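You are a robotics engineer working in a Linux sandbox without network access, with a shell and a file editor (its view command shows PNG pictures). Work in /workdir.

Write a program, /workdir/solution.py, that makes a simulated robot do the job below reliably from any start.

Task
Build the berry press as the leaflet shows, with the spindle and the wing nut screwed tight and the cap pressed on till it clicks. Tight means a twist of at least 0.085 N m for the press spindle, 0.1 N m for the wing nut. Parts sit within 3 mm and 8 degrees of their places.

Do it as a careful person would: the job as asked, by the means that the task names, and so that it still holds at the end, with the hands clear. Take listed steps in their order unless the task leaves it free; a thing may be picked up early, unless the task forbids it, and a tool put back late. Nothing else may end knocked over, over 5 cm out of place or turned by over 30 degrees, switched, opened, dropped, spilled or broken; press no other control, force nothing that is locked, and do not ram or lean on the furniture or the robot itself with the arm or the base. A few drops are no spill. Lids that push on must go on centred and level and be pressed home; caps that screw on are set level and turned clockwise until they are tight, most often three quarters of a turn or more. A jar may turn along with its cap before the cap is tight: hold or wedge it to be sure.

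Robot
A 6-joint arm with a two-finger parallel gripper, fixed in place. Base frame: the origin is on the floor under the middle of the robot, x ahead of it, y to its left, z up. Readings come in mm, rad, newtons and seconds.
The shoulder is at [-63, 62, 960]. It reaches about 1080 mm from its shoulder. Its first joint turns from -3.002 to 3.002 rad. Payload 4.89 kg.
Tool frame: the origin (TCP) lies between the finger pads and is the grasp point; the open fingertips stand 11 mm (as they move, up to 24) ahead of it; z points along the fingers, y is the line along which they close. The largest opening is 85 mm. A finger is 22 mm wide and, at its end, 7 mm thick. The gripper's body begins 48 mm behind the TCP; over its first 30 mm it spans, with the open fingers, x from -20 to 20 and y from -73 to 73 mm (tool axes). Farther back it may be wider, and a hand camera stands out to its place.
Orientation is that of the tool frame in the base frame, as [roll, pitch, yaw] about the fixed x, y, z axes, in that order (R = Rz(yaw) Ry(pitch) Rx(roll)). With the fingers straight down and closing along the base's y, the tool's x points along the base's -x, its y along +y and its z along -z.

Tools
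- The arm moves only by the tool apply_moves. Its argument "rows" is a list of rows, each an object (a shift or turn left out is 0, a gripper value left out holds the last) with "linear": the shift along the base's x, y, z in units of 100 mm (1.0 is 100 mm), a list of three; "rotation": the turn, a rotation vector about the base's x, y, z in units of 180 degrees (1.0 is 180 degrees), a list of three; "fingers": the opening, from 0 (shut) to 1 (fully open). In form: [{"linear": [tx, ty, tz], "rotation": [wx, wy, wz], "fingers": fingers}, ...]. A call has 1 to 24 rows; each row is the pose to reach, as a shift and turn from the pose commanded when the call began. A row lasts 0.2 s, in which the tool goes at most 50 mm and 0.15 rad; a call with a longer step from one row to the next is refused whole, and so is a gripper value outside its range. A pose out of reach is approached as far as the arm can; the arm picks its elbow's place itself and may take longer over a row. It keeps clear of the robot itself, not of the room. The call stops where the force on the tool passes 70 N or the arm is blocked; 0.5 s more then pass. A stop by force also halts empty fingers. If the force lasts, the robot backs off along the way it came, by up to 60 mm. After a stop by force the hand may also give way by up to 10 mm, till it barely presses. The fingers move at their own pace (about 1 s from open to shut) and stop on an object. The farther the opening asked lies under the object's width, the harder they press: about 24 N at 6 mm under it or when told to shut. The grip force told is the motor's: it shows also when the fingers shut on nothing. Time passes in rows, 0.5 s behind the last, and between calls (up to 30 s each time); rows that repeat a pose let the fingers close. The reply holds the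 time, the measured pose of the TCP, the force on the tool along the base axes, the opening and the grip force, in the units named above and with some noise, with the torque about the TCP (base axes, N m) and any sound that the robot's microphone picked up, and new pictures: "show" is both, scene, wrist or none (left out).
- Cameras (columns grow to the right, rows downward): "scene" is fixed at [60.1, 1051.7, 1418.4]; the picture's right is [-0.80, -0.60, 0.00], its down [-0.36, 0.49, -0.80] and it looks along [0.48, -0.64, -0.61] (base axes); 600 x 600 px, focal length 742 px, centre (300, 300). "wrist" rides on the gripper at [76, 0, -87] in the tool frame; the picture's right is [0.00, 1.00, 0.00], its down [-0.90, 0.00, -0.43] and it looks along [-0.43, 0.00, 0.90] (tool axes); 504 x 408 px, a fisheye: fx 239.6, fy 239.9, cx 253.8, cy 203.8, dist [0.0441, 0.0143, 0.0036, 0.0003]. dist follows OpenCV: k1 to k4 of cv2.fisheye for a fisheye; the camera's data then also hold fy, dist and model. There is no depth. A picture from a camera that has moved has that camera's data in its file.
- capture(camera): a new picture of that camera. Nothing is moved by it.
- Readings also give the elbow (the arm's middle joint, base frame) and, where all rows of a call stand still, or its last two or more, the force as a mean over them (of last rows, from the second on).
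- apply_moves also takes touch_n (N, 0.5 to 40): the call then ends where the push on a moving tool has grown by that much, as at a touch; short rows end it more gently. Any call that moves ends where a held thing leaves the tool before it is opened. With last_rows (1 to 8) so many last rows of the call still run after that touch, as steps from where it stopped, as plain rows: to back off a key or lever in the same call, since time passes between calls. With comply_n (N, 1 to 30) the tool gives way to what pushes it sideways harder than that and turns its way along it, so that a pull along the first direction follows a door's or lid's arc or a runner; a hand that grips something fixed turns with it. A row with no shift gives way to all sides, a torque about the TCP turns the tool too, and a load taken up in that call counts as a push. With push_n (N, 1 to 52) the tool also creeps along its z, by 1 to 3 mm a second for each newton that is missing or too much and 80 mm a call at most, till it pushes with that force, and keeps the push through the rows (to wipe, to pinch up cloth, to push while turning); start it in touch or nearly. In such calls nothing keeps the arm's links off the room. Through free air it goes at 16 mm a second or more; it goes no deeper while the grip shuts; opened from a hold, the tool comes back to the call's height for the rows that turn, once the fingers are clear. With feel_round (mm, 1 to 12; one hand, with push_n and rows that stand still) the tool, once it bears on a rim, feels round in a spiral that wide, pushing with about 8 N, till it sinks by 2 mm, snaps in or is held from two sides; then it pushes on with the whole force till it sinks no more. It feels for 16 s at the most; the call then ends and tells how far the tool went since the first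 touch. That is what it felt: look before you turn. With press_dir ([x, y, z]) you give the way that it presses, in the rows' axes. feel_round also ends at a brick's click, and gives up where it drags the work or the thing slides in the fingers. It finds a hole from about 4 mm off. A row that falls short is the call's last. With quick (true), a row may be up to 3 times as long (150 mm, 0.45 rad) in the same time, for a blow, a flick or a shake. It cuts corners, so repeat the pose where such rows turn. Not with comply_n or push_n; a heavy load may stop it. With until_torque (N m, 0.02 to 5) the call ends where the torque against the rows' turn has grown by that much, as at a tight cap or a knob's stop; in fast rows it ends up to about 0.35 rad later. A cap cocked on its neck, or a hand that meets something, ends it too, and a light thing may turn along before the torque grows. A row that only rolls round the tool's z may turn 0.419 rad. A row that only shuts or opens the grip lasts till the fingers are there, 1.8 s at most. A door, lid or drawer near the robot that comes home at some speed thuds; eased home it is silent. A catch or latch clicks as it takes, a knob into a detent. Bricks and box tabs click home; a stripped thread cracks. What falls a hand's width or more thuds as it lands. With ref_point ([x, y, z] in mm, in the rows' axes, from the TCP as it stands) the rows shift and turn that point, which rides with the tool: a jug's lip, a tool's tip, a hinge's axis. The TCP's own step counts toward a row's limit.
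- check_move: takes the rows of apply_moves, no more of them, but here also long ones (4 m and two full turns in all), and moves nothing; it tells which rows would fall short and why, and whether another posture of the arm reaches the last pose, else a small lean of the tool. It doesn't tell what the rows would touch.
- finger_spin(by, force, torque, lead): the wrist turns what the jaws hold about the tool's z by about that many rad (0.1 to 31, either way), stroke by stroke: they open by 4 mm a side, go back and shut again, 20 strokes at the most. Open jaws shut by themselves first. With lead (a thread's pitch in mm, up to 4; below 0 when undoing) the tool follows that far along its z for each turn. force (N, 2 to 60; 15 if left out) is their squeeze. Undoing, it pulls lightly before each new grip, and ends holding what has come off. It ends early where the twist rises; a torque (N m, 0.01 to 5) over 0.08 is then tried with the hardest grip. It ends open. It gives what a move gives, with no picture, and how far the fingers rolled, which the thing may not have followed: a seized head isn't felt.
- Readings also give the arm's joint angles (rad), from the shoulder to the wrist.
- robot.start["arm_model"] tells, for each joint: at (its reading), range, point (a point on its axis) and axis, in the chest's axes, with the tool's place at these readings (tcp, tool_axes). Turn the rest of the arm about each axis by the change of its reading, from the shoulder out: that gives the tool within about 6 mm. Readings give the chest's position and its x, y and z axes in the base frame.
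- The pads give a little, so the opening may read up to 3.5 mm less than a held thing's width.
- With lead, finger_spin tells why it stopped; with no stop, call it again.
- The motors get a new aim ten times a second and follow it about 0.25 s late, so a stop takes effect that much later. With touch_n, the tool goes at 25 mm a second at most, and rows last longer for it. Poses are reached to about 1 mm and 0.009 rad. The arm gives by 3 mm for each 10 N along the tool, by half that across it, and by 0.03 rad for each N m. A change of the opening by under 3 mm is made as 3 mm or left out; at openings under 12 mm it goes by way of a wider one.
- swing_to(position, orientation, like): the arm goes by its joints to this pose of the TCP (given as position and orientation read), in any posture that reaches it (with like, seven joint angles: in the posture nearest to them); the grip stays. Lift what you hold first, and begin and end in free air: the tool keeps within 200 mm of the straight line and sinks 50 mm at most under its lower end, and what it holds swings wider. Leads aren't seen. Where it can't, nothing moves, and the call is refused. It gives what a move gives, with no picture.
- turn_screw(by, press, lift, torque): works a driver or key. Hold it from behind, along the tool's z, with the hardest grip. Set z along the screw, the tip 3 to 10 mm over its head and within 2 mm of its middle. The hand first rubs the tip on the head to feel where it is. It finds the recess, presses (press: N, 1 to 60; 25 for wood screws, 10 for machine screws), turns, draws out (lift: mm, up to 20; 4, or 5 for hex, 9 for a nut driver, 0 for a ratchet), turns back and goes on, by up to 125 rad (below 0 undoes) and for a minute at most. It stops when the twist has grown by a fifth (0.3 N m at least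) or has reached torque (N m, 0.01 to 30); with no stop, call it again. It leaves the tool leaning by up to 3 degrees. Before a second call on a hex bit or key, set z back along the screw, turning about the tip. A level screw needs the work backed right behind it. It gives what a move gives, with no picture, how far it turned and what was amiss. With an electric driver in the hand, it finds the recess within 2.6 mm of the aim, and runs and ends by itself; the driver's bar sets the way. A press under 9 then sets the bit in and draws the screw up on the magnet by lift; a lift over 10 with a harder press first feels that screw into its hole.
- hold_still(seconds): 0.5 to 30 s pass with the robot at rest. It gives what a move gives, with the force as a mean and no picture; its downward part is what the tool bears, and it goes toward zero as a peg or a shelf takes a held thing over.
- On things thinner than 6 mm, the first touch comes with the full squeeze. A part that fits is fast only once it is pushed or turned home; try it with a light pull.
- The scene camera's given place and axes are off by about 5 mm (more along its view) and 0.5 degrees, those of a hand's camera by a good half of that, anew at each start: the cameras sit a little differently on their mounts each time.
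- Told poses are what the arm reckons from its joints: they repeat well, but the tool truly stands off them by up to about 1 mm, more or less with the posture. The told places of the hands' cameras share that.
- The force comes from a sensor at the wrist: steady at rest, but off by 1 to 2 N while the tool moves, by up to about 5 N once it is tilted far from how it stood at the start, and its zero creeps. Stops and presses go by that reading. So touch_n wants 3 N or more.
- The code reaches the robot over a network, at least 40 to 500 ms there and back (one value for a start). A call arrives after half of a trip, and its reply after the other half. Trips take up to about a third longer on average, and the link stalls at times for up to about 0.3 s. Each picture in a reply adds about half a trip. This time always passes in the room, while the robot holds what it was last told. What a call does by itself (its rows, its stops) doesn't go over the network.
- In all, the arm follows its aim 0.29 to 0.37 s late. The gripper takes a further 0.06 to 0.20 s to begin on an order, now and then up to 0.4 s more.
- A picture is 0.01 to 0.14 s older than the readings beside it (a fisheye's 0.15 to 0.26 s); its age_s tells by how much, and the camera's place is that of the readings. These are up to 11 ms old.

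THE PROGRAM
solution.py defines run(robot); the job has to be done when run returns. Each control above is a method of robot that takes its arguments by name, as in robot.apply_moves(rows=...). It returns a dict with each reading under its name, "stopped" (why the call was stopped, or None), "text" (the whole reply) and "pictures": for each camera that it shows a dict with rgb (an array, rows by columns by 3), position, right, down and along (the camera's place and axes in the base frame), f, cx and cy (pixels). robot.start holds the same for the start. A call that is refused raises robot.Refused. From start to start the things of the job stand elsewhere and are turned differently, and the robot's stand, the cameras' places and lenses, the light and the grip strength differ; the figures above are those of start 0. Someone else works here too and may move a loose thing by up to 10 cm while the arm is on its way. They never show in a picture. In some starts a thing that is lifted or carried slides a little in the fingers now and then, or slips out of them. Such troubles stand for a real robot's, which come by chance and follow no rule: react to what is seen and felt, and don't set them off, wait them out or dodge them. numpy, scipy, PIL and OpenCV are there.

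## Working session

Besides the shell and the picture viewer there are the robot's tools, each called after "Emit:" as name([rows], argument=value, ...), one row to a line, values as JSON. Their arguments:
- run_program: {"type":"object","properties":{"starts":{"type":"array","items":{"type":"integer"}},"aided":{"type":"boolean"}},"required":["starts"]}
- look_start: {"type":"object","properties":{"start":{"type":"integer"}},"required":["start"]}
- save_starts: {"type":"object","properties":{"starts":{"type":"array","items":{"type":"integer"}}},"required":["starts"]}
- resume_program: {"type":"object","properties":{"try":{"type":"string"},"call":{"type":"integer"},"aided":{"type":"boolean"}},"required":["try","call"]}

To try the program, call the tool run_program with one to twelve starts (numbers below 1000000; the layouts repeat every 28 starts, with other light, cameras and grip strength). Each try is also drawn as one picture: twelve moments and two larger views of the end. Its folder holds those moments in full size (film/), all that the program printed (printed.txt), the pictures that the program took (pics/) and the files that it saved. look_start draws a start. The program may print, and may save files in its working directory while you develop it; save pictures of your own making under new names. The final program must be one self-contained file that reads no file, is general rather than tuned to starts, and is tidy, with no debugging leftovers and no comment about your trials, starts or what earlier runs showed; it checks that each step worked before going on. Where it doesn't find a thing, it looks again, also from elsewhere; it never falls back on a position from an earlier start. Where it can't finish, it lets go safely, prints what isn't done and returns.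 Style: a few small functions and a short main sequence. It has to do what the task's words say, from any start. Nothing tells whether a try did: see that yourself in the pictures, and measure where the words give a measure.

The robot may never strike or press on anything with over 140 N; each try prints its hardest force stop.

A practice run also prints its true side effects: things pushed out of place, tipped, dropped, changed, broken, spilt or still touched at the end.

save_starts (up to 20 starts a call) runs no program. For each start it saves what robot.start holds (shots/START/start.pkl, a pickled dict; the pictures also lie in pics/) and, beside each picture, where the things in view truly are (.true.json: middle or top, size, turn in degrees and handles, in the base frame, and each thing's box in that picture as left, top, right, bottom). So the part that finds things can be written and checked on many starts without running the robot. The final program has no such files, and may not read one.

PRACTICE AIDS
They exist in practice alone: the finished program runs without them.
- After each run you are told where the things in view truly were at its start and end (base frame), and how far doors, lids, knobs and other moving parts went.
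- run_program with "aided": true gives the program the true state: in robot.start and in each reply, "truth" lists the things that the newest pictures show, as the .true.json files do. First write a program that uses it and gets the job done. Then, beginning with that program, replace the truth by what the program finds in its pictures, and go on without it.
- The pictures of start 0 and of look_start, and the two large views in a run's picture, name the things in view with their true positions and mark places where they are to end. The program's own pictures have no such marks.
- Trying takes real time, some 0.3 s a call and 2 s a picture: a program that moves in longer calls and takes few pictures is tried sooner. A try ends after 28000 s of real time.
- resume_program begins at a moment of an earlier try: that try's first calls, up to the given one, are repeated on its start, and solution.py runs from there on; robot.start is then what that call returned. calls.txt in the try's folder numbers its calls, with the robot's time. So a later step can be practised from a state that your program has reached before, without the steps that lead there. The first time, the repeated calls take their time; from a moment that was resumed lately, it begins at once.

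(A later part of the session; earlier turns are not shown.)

View /workdir/w/sheet0.png

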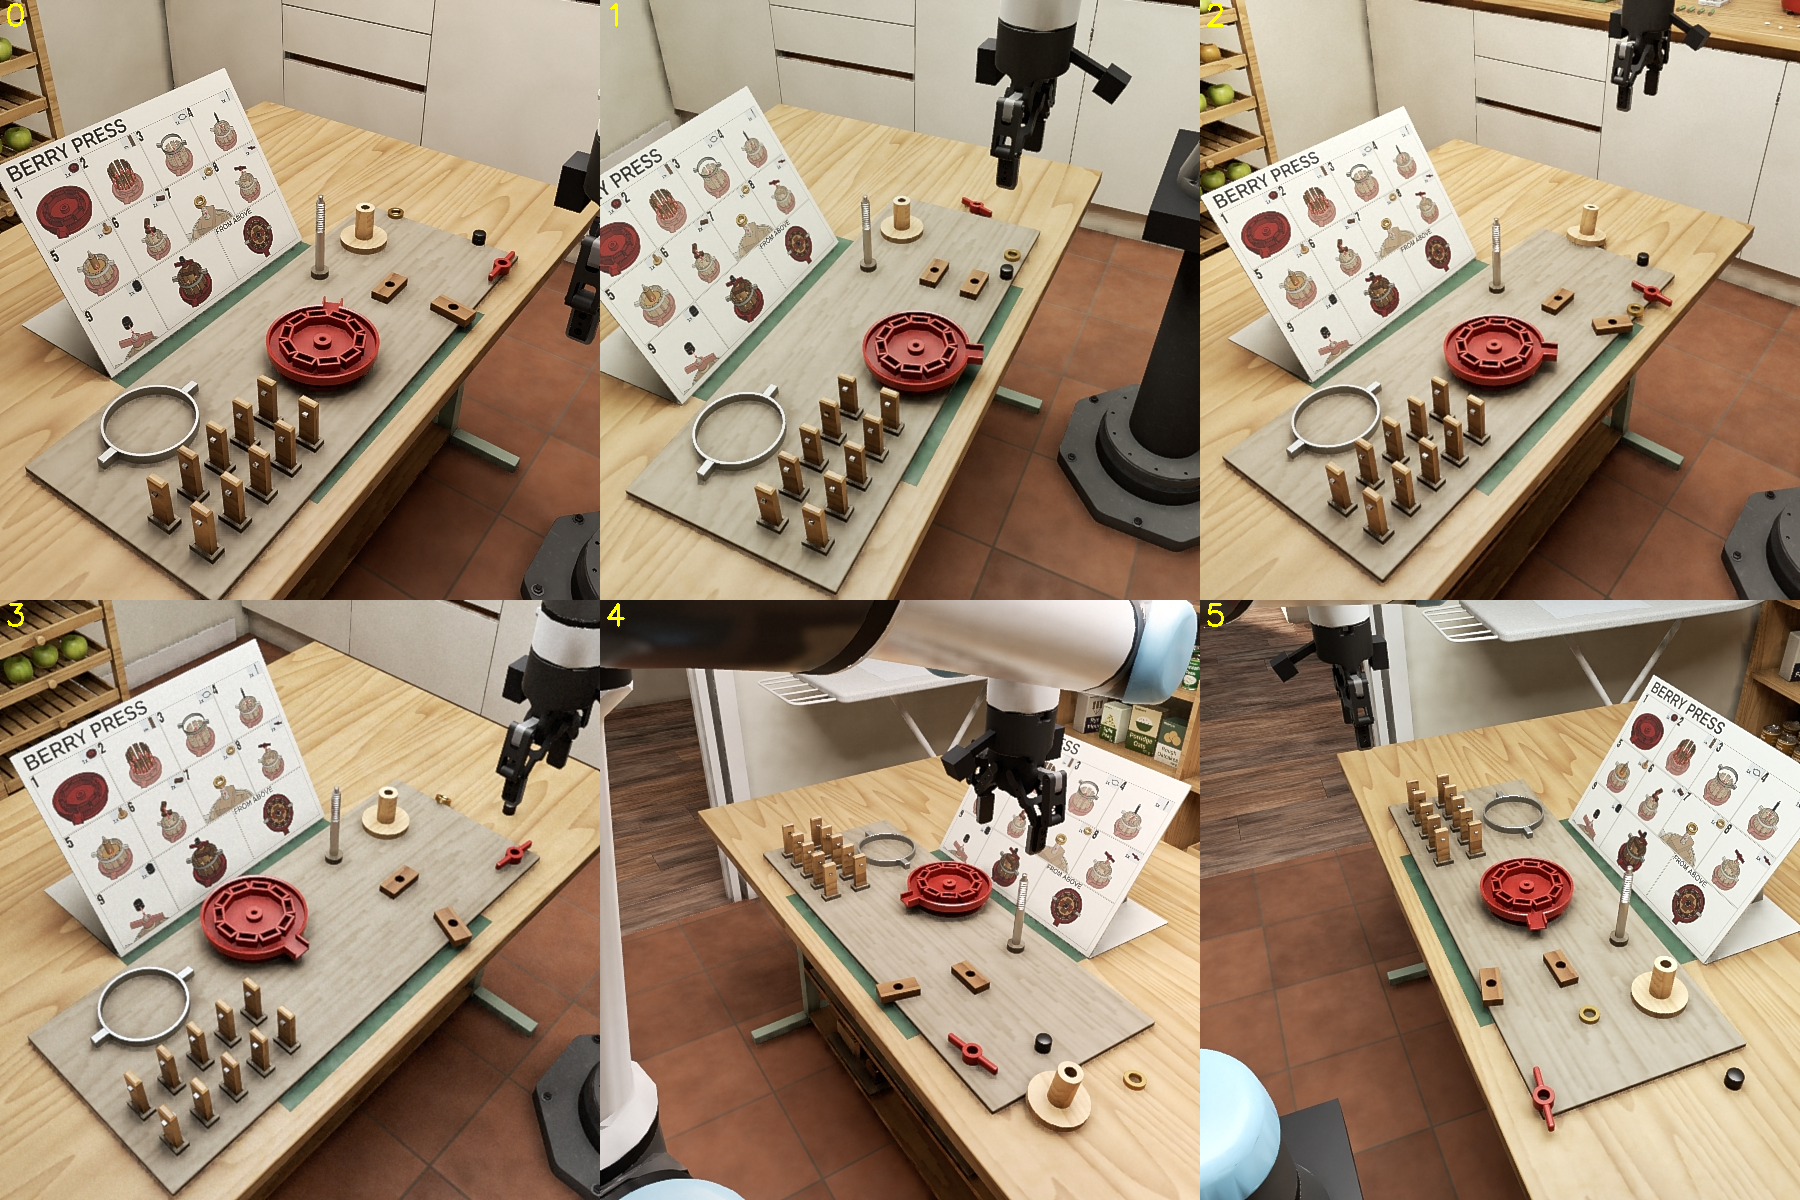

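View /workdir/w/leaf.png

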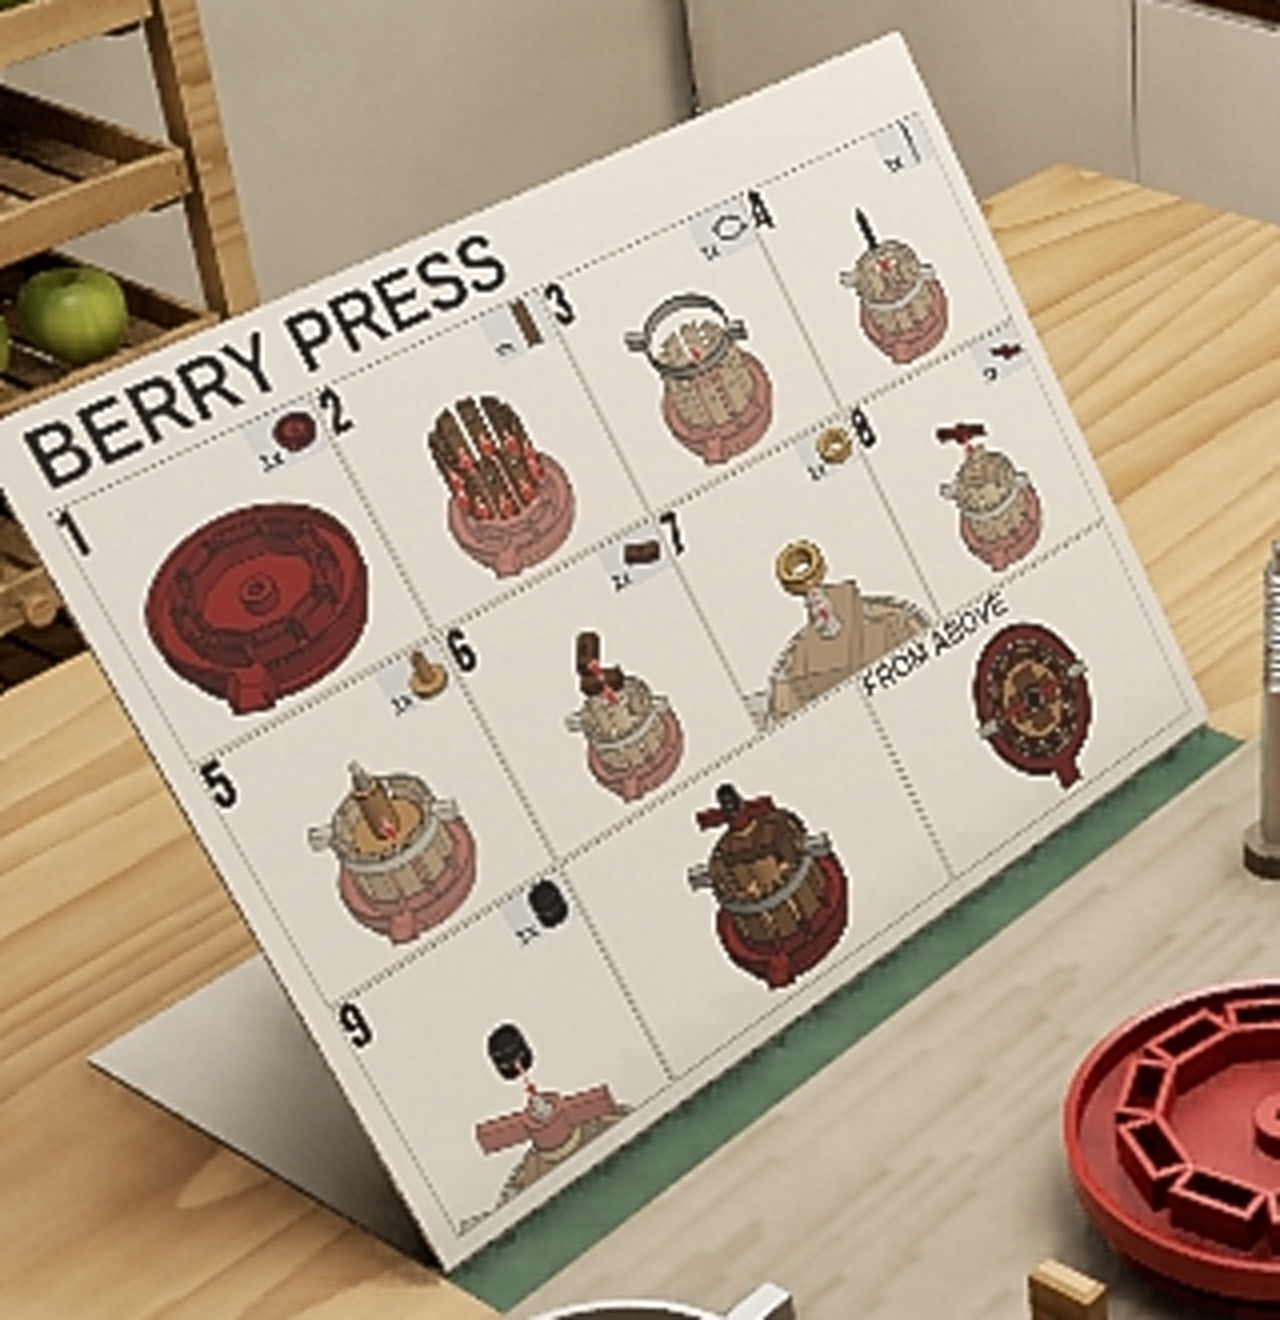

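View /workdir/w/sheet6.png

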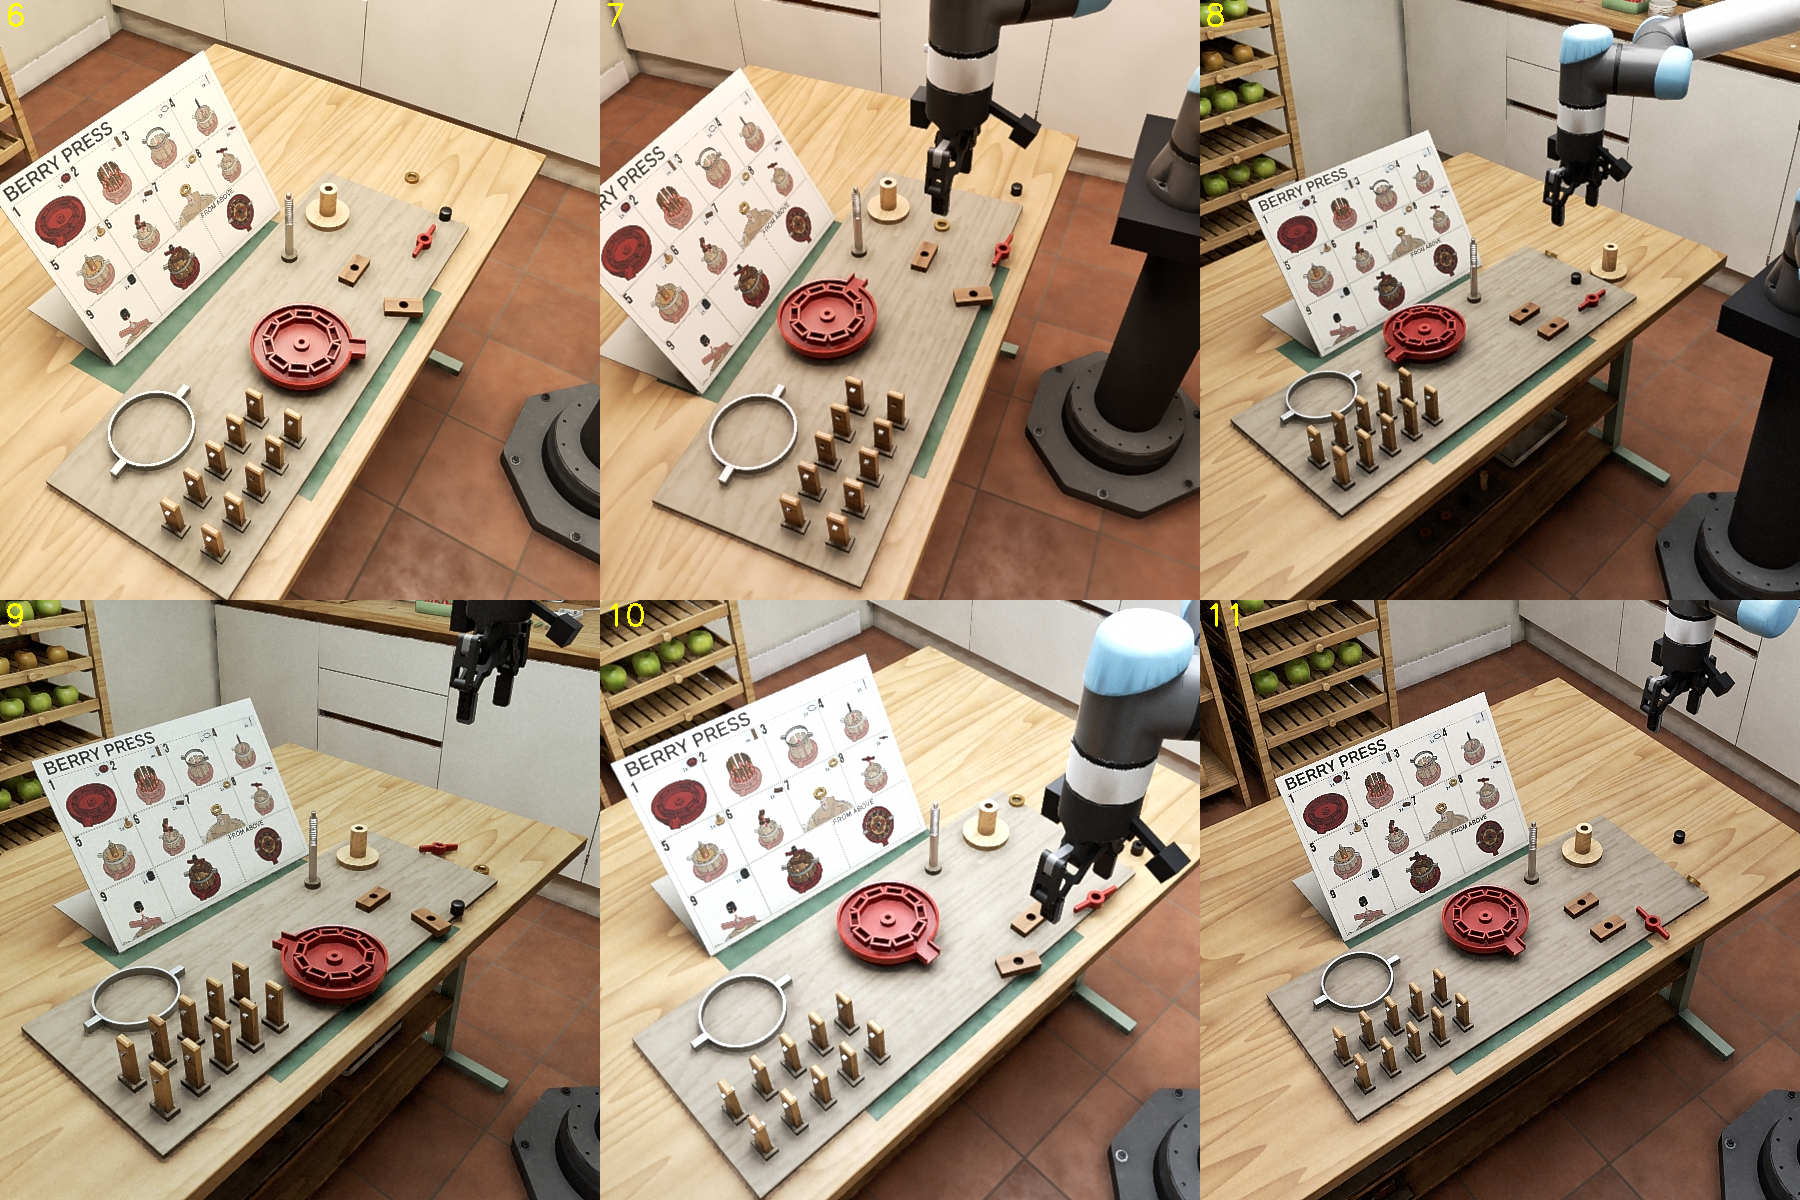

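View /workdir/w/sheet12.png

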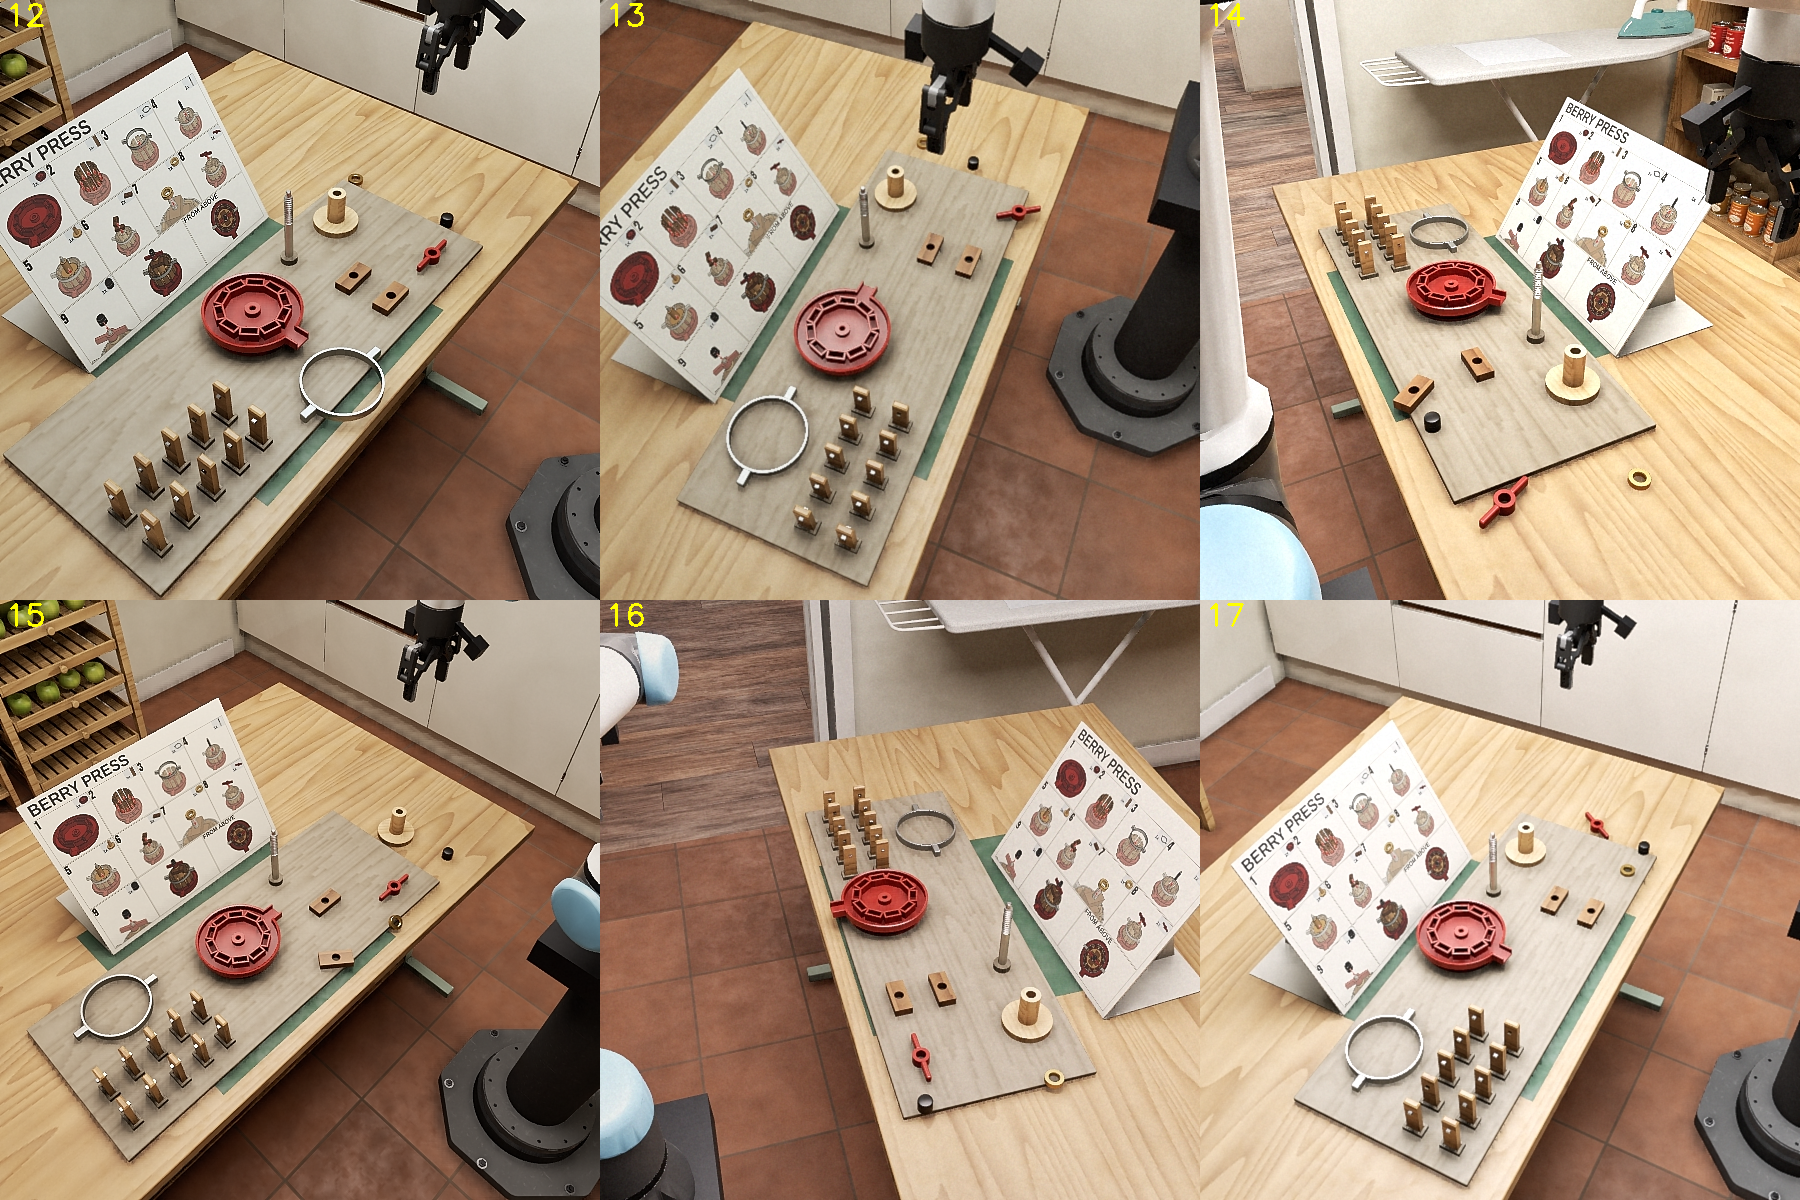

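View /workdir/w/sheet18.png

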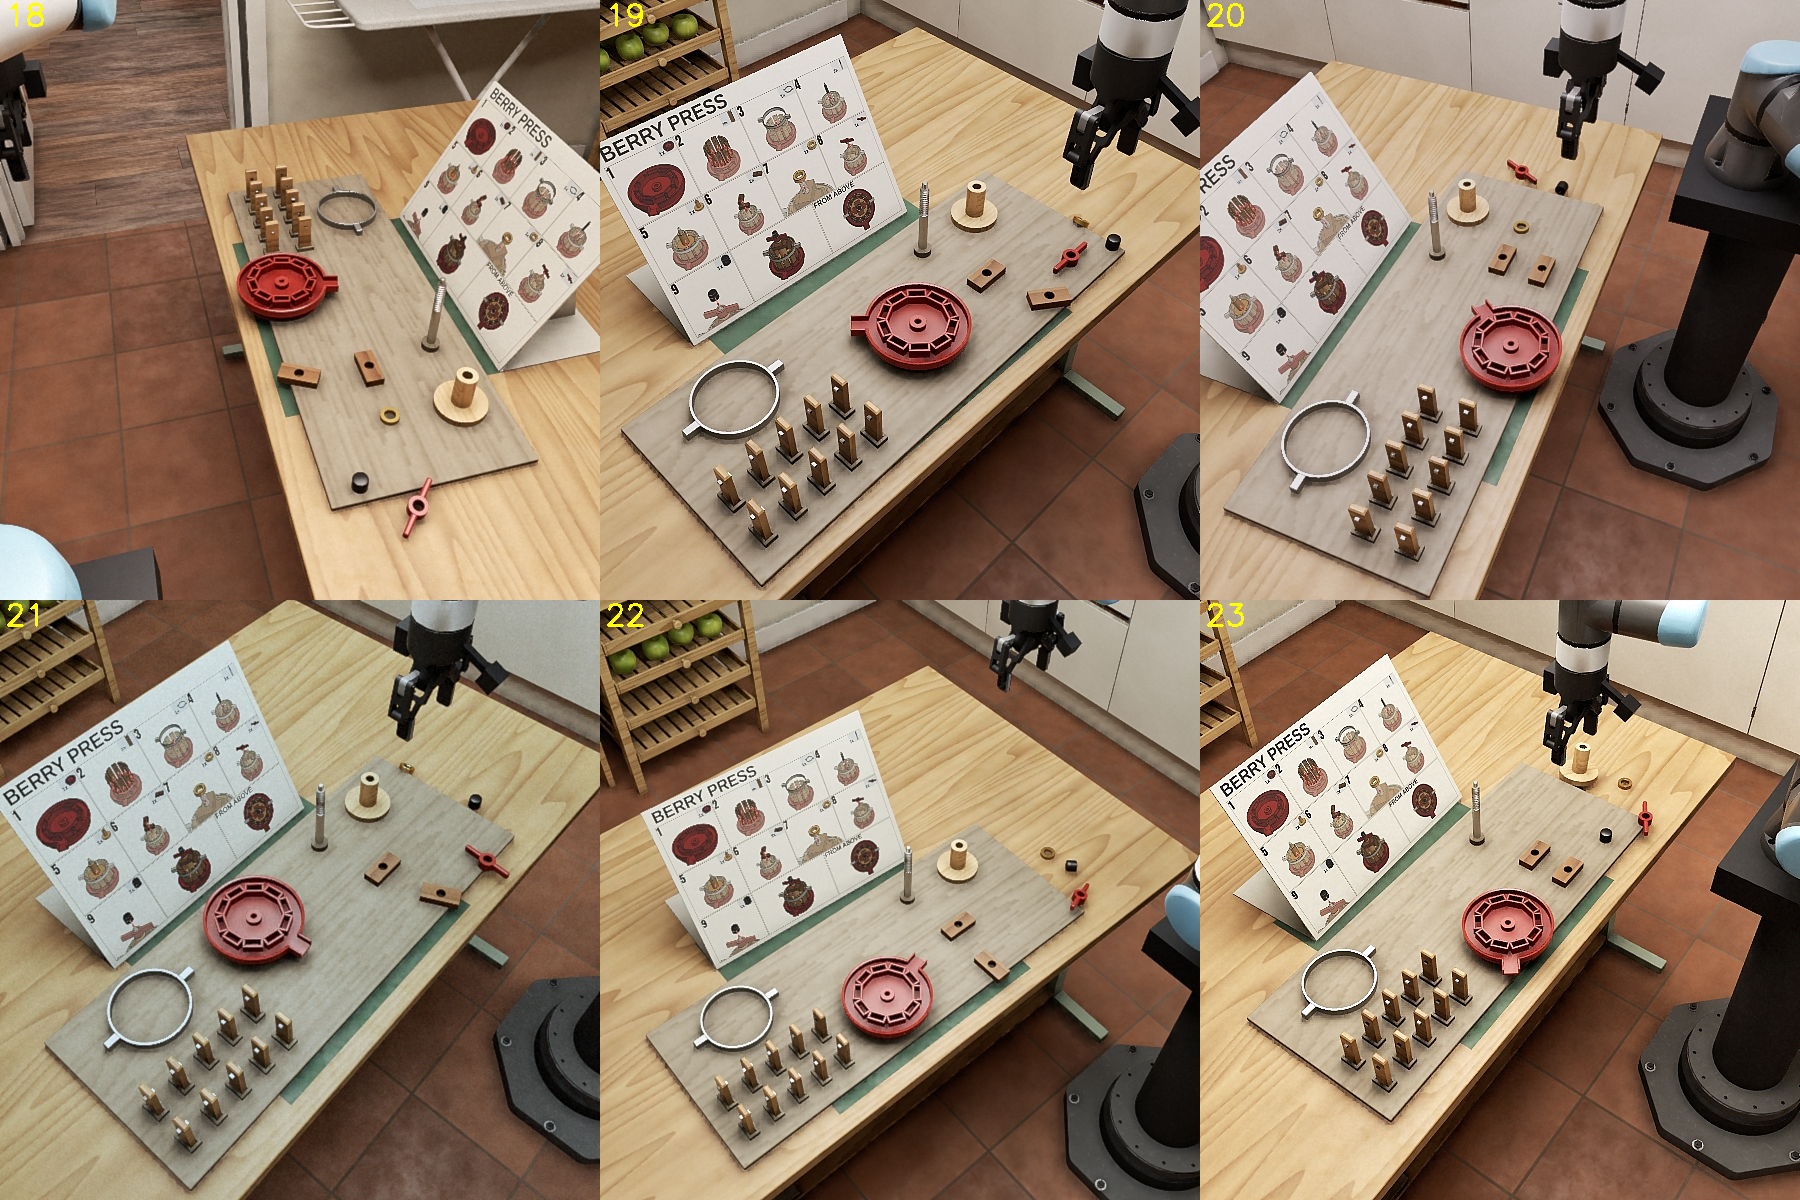

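View /workdir/w/sheet24.png

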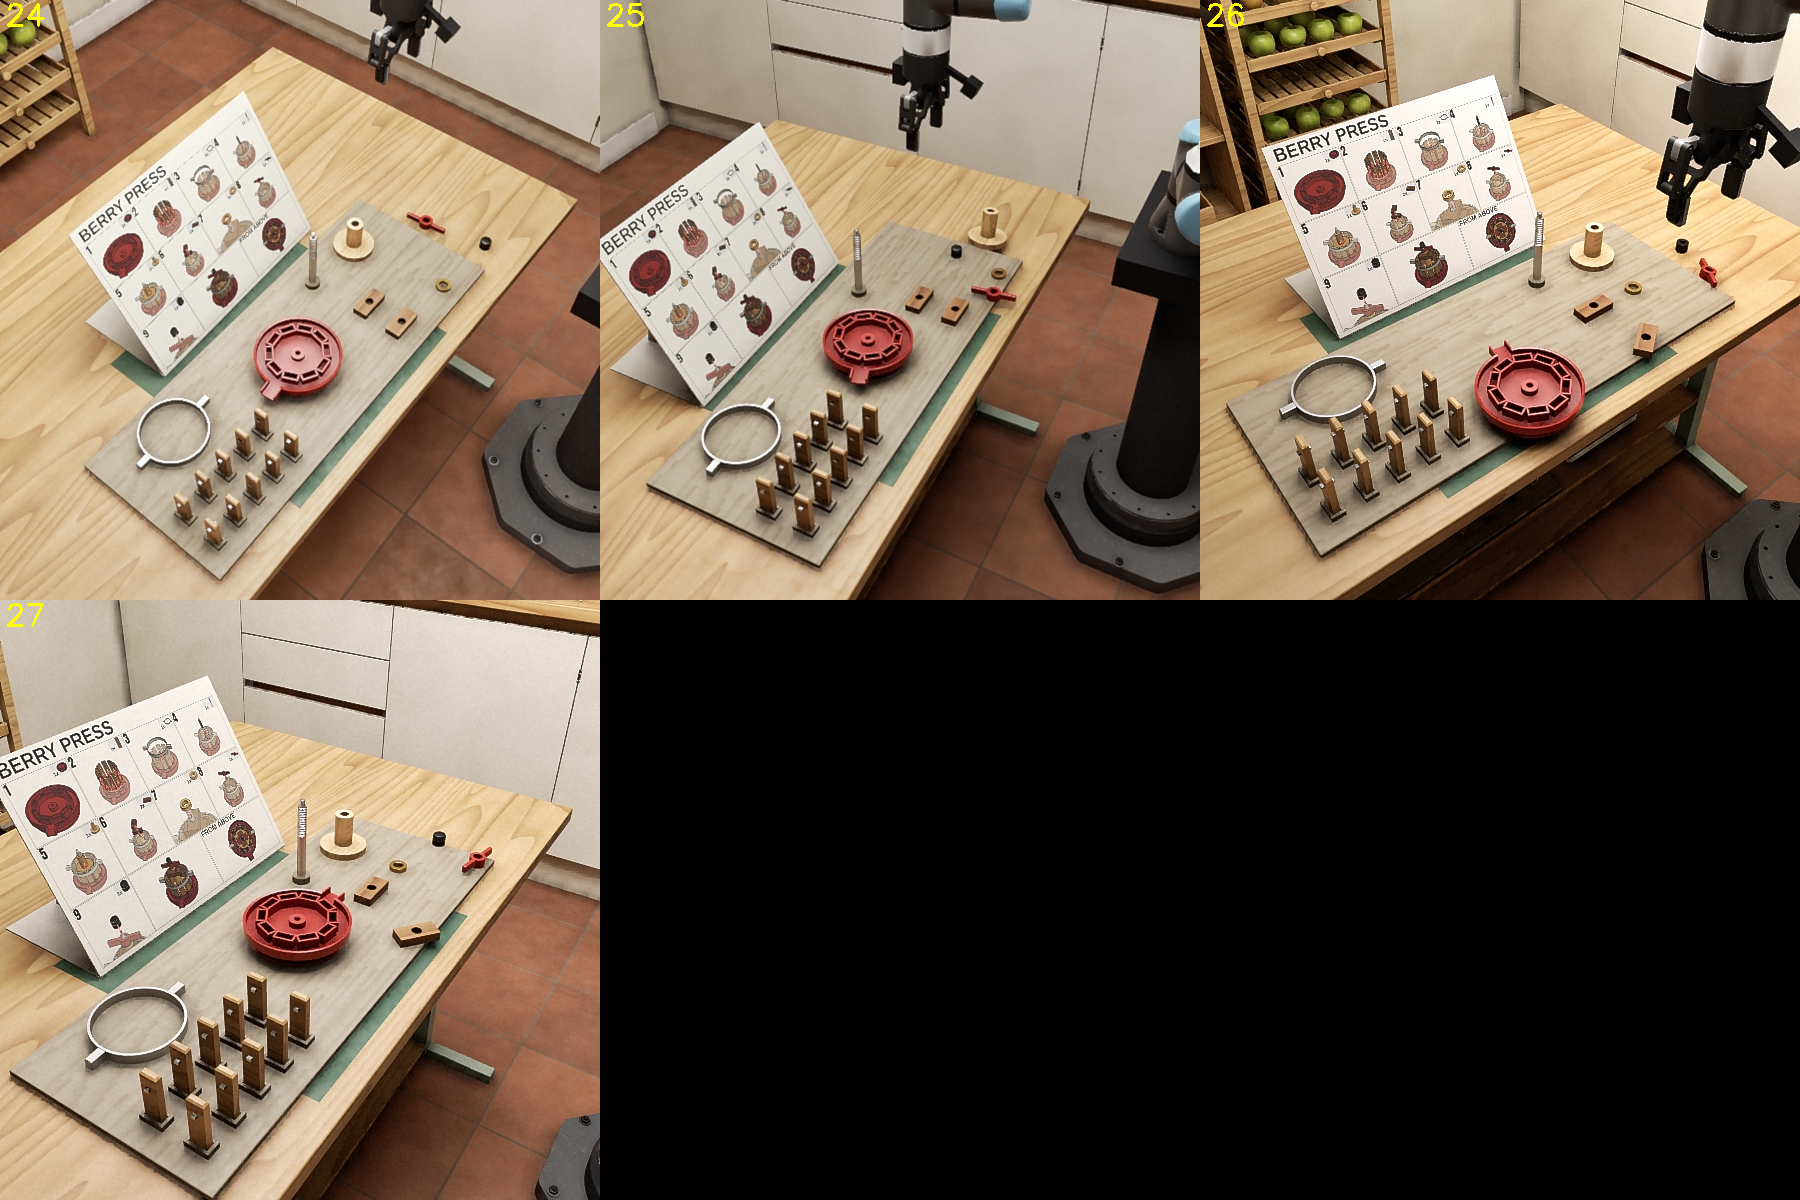

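```bash
cd /workdir; cat > w/t1.py <<'E'
import pickle,numpy as np,cv2,json
for s in range(28):
    t=json.load(open(f'shots/{s}/pics/000_scene.true.json'))
    t2=json.load(open(f'shots/{s}/pics/000_wrist.true.json'))
    st=[x for x in t['things'] if x['name']=='oak stave']
    print(s,[(x['name'][-6:],x['tilt'],x['foot_top_z']) for x in t['things'] if x['tilt']], set(x['name'] for x in t['things']+t2['things'])-{'iron press pan','oak stave','steel hoop','pressing plate','pressing block','thrust washer'}, st[0]['centre'],set(x['yaw'] for x in st))
d=pickle.load(open(f'shots/0/start.pkl','rb'))
c=d['pictures']['scene']
def bp(u,v,z):
    r=c['along']+c['right']*(u-c['cx'])/c['f']+c['down']*(v-c['cy'])/c['f']
    return c['position']+r*(z-c['position'][2])/r[2]
for n,p in dict(bl=(110,377,740),br=(302,241,740),back=(22,325,740),sp=(320,274,755),nut=(502,265,757),cap=(479,237,757),c1=(26,467,750),c2=(378,198,750)).items(): print(n,bp(*p).round())
E
python3 w/t1.py
```

```text
0 [] set() [413.0, 750.0, 785.0] {1.0}
1 [] set() [375.0, 900.0, 785.0] {0.0}
2 [(' plate', 10, [739.0, 819.0])] set() [475.0, 850.0, 785.0] {0.0}
3 [('washer', 29, [738.0, 763.0])] set() [375.0, 900.0, 785.0] {0.0}
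4 [(' plate', 9, [739.0, 818.0])] set() [475.0, 850.0, 785.0] {0.0}
5 [] set() [425.0, 750.0, 785.0] {0.0}
6 [] set() [475.0, 850.0, 785.0] {0.0}
7 [] set() [375.0, 800.0, 785.0] {0.0}
8 [('washer', 35, [738.0, 764.0])] set() [375.0, 850.0, 785.0] {0.0}
9 [] set() [375.0, 900.0, 785.0] {0.0}
10 [] set() [425.0, 750.0, 785.0] {0.0}
11 [('washer', 45, [738.0, 767.0])] set() [425.0, 850.0, 785.0] {0.0}
12 [] set() [475.0, 800.0, 785.0] {0.0}
13 [] set() [425.0, 850.0, 785.0] {0.0}
14 [] set() [325.0, 900.0, 785.0] {0.0}
15 [('washer', 45, [736.0, 769.0])] set() [425.0, 800.0, 785.0] {0.0}
16 [] set() [459.0, 754.0, 785.0] {0.0}
17 [] set() [475.0, 750.0, 785.0] {0.0}
18 [] set() [425.0, 850.0, 785.0] {0.0}
19 [('washer', 37, [739.0, 764.0])] set() [399.0, 902.0, 785.0] {2.0}
20 [] set() [325.0, 850.0, 785.0] {0.0}
21 [('washer', 30, [737.0, 764.0])] set() [375.0, 850.0, 785.0] {0.0}
22 [] set() [325.0, 850.0, 785.0] {0.0}
23 [(' plate', 8, [738.0, 818.0])] set() [375.0, 750.0, 785.0] {0.0}
24 [] set() [375.0, 850.0, 785.0] {0.0}
25 [(' plate', 8, [739.0, 816.0])] set() [379.0, 851.0, 785.0] {0.0}
26 [] set() [325.0, 850.0, 785.0] {0.0}
27 [] set() [475.0, 800.0, 785.0] {0.0}
bl [694. 626. 740.]
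br [689. 207. 740.]
back [879. 628. 740.]
sp [596. 284. 755.]
nut [381.  96. 757.]
cap [446.  43. 757.]
c1 [648. 792. 750.]
c2 [655.  22. 750.]
```

```bash
cd /workdir; cat > solution.py <<'E'
import numpy as np, pickle
from scipy.spatial.transform import Rotation as Rot

DOWN = np.diag([-1.0, 1.0, -1.0])
def Rz(a): return Rot.from_euler('z', a).as_matrix()
def Ry(a): return Rot.from_euler('y', a).as_matrix()

class Arm:
    def __init__(s, robot):
        s.r = robot; s.last = robot.start
        s.p = np.array(robot.start['position']); s.R = Rot.from_euler('xyz', robot.start['orientation']).as_matrix()
        s.log = []
    def go(s, p, R, fingers=None, **kw):
        p = np.array(p, float)
        while True:
            d = p - s.p; w = Rot.from_matrix(R @ s.R.T).as_rotvec()
            n = max(1, int(np.ceil(max(np.linalg.norm(d) / 40, np.linalg.norm(w) / 0.14))))
            m = min(n, 22)
            rows = []
            for i in list(range(1, m + 1)) + [m, m]:
                row = dict(linear=list(d * i / n / 100), rotation=list(w * i / n / np.pi))
                if fingers is not None: row['fingers'] = fingers
                rows.append(row)
            s.last = s.r.apply_moves(rows=rows, **kw)
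            s.p = s.p + d * m / n; s.R = Rot.from_rotvec(w * m / n).as_matrix() @ s.R
            if s.last['stopped']: print('STOP', s.last['text'])
            if m == n: return s.last
    def shot(s, name):
        r = s.r.capture(camera='wrist')
        s.log.append((name, r))
        print(name, s.p.round(1), s.last['position'], r.get('position'), s.last['time'])
        return r

CAM = np.array([76, 0, -87.0]); ALONG = np.array([-0.43, 0, 0.903])
def run(robot):
    a = Arm(robot)
    print(robot.start.get('truth'))
    # leaflet
    n = np.array([-np.cos(0.44), 0, np.sin(0.44)]); up = np.array([np.sin(0.44), 0, np.cos(0.44)])
    R = Ry(-0.45) @ DOWN
    a.go([450, 420, 1030], DOWN)
    a.go([520, 420, 1030], R)
    print(a.last['text'])
    for h in (250, 165, 80):
        for y in (575, 470, 365, 260):
            c = np.array([692, y, 740]) + up * h
            dirn = R @ np.array([-0.6, 0, 0.8])
            cam = c - dirn * 185
            p = cam - R @ CAM
            print('clear', (p - np.array([692, y, 740])) @ n)
            if y < 300 and p[2] < 930: continue
            a.go(p, R); r = a.shot(f'leaf{h}_{y}')
        a.go([500, 420, 1030], R)
    print(r.keys(), r['text'])
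    a.go([500, 420, 1000], DOWN)
    for name, p in dict(pan=(494, 429, 860), pan2=(494, 429, 820), st=(413, 660, 880), hoop=(584, 663, 850), ).items():
        a.go([p[0], p[1], 950], DOWN)
        a.go(np.array(p) + [30, 0, 0], DOWN); a.shot(name)
        a.go([p[0], p[1], 950], DOWN)
    for name, p in dict(blk=(496, 256, 810), nut=(381, 96, 800), cap=(446, 43, 800), wash=(604, 58, 800), plate=(602, 163, 860), sp=(596, 284, 940)).items():
        a.go([a.p[0], a.p[1], 960], DOWN)
        a.go([p[0], p[1], 960], DOWN)
        a.go(np.array(p) + [20, 0, 0], DOWN); a.shot(name)
    a.go([a.p[0], a.p[1], 980], DOWN)
    pickle.dump(a.log, open('log.pkl', 'wb'))
E
```

```text
(no output)
```

Emit:
run_program(starts=[0], aided=true)

```text
start 0: the program ran to its end; ended at 96 s after 67 calls; force stops 0; side effects: none; picture: runs/003_start0/film.png
truly, at the start (base frame, mm): iron press pan middle [494.0, 429.0, 769.0], turned 26.0 degrees; oak stave middle [413.0, 750.0, 785.0], turned 1.0 degrees; oak stave middle [414.0, 705.0, 785.0], turned 1.0 degrees; oak stave middle [414.0, 660.0, 785.0], turned 1.0 degrees; oak stave middle [415.0, 615.0, 785.0], turned 1.0 degrees; oak stave middle [416.0, 570.0, 785.0], turned 1.0 degrees; oak stave middle [473.0, 751.0, 785.0], turned 1.0 degrees; oak stave middle [474.0, 706.0, 785.0], turned 1.0 degrees; oak stave middle [474.0, 661.0, 785.0], turned 1.0 degrees; oak stave middle [475.0, 616.0, 785.0], turned 1.0 degrees; oak stave middle [476.0, 571.0, 785.0], turned 1.0 degrees; steel hoop middle [584.0, 663.0, 757.0], turned -89.0 degrees; pressing plate middle [602.0, 163.0, 783.0], turned -89.0 degrees; pressing block middle [496.0, 256.0, 757.0], turned -89.0 degrees; pressing block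 middle [394.0, 250.0, 757.0], turned -7.0 degrees; thrust washer middle [604.0, 58.0, 754.0], turned -32.0 degrees
truly, at the end (base frame, mm): iron press pan middle [494.0, 429.0, 769.0], turned 26.0 degrees; oak stave middle [413.0, 750.0, 785.0], turned 1.0 degrees; oak stave middle [414.0, 705.0, 785.0], turned 1.0 degrees; oak stave middle [414.0, 660.0, 785.0], turned 1.0 degrees; oak stave middle [415.0, 615.0, 785.0], turned 1.0 degrees; oak stave middle [416.0, 570.0, 785.0], turned 1.0 degrees; oak stave middle [473.0, 751.0, 785.0], turned 1.0 degrees; oak stave middle [474.0, 706.0, 785.0], turned 1.0 degrees; oak stave middle [474.0, 661.0, 785.0], turned 1.0 degrees; oak stave middle [475.0, 616.0, 785.0], turned 1.0 degrees; oak stave middle [476.0, 571.0, 785.0], turned 1.0 degrees; steel hoop middle [584.0, 663.0, 757.0], turned -89.0 degrees; pressing plate middle [602.0, 163.0, 783.0], turned -89.0 degrees; pressing block middle [496.0, 256.0, 757.0], turned -89.0 degrees; pressing block middle [394.0, 250.0, 757.0], turned -7.0 degrees; thrust washer middle [604.0, 58.0, 754.0], turned -32.0 degrees
0], 'size': [77.0, 77.0, 66.0], 'yaw': -89.0, 'tilt': 0, 'foot_top_z': [750.0, 816.0]}, {'name': 'pressing block', 'centre': [496.0, 256.0, 757.0], 'size': [60.0, 28.0, 14.0], 'yaw': -89.0, 'tilt': 0, 'foot_top_z': [750.0, 764.0]}, {'name': 'pressing block', 'centre': [394.0, 250.0, 757.0], 'size': [60.0, 28.0, 14.0], 'yaw': -7.0, 'tilt': 0, 'foot_top_z': [750.0, 764.0]}, {'name': 'thrust washer', 'centre': [604.0, 58.0, 754.0], 'size': [28.0, 28.0, 8.0], 'yaw': -32.0, 'tilt': 0, 'foot_top_z': [750.0, 758.0]}]
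time: 4.6
position: [519.9, 420.0, 1030.6]
orientation: [3.138, 0.445, 3.142]
wrist_force: [-0.2, -0.1, 0.1]
mean force: [0.45, -0.22, 0.15]
torque: [-0.03, 0.01, -0.02]
opening: 85.1
grip_force: 0.1
joint angles: [0.621, 0.199, 0.0, 1.803, 2.374, 1.822, 0.572]
elbow: [123.9, 55.1, 1376.9]
joints allow a turn about the tool's z of: [2.443, -3.491]
chest position: [0.1, 0.1, 960.1]
chest axes: [[1.0, 0.0, 0.0], [0.0, 1.0, 0.0], [0.0, 0.0, 1.0]]
clear 69.43079752921561
leaf250_575 [ 740.4  575.  1005.9] [740.0, 574.1, 1006.0] None 7.2
clear 69.43079752921561
leaf250_470 [ 740.4  470.  1005.9] [739.8, 469.9, 1005.5] None 9.1
clear 69.43079752921561
leaf250_365 [ 740.4  365.  1005.9] [740.3, 364.8, 1006.4] None 11.0
clear 69.43079752921561
leaf250_260 [ 740.4  260.  1005.9] [740.0, 260.0, 1005.9] None 13.0
clear 69.43079752921567
leaf165_575 [704.2 575.  929. ] [703.9, 574.6, 928.7] None 18.4
clear 69.43079752921567
leaf165_470 [704.2 470.  929. ] [704.1, 469.7, 929.8] None 20.4
clear 69.43079752921567
leaf165_365 [704.2 365.  929. ] [703.5, 364.6, 929.1] None 22.3
clear 69.43079752921567
clear 69.43079752921562
leaf80_575 [668.  575.  852.1] [667.9, 574.6, 852.1] None 27.6
clear 69.43079752921562
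leaf80_470 [668.  470.  852.1] [667.7, 469.9, 852.7] None 29.5
clear 69.43079752921562
leaf80_365 [668.  365.  852.1] [667.9, 364.9, 852.8] None 31.4
clear 69.43079752921562
dict_keys(['stopped', 'text', 'taken', 'truth', 'pictures']) taken
pan [524. 429. 860.] [524.2, 428.4, 860.8] None 39.4
pan2 [524. 429. 820.] [523.8, 428.7, 820.0] None 44.5
st [443. 660. 880.] [442.8, 659.8, 880.0] None 50.8
hoop [614. 663. 850.] [613.9, 662.8, 850.4] None 56.4
blk [516. 256. 810.] [516.0, 255.5, 810.4] None 64.9
nut [401.  96. 800.] [400.6, 95.6, 800.7] None 71.5
cap [466.  43. 800.] [465.5, 42.7, 800.2] None 77.3
wash [624.  58. 800.] [623.8, 57.6, 799.8] None 83.5
plate [622. 163. 860.] [621.7, 163.1, 860.4] None 89.1
sp [616. 284. 940.] [615.5, 284.1, 940.1] None 94.3
```

```bash
cd /workdir; ls runs/003_start0 runs/003_start0/pics | head -70; head -5 runs/003_start0/calls.txt; cat > w/t2.py <<'E'
import pickle,numpy as np,cv2
L=pickle.load(open('runs/003_start0/log.pkl','rb'))
ims=[r['pictures']['wrist']['rgb'][::-1,::-1,::-1] for n,r in L if n.startswith('leaf')]
z=np.zeros_like(ims[0])
rows=[ims[:4],ims[4:7]+[z],ims[7:10]+[z]]
cv2.imwrite('w/a.png',np.vstack([np.hstack([i[100:] for i in r]) for r in rows]))
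ims=[r['pictures']['wrist']['rgb'][:,:,::-1] for n,r in L if not n.startswith('leaf')]+[z,z]
cv2.imwrite('w/b.png',np.vstack([np.hstack(ims[i:i+4]) for i in (0,4,8)]))
E
python3 w/t2.py
```

```text
runs/003_start0:
calls.txt
film
film.png
log.pkl
pics
printed.txt
solution.py

runs/003_start0/pics:
000_scene.json
000_scene.png
000_wrist.json
000_wrist.png
005_wrist.json
005_wrist.png
007_wrist.json
007_wrist.png
009_wrist.json
009_wrist.png
012_wrist.json
012_wrist.png
016_wrist.json
016_wrist.png
018_wrist.json
018_wrist.png
020_wrist.json
020_wrist.png
024_wrist.json
024_wrist.png
026_wrist.json
026_wrist.png
029_wrist.json
029_wrist.png
035_wrist.json
035_wrist.png
040_wrist.json
040_wrist.png
045_wrist.json
045_wrist.png
050_wrist.json
050_wrist.png
056_wrist.json
056_wrist.png
061_wrist.json
061_wrist.png
066_wrist.json
066_wrist.png
071_wrist.json
071_wrist.png
076_wrist.json
076_wrist.png
081_wrist.json
081_wrist.png
1 2.7 s apply_moves
2 4.6 s apply_moves
3 7.2 s apply_moves
4 7.3 s capture
5 9.1 s apply_moves
```

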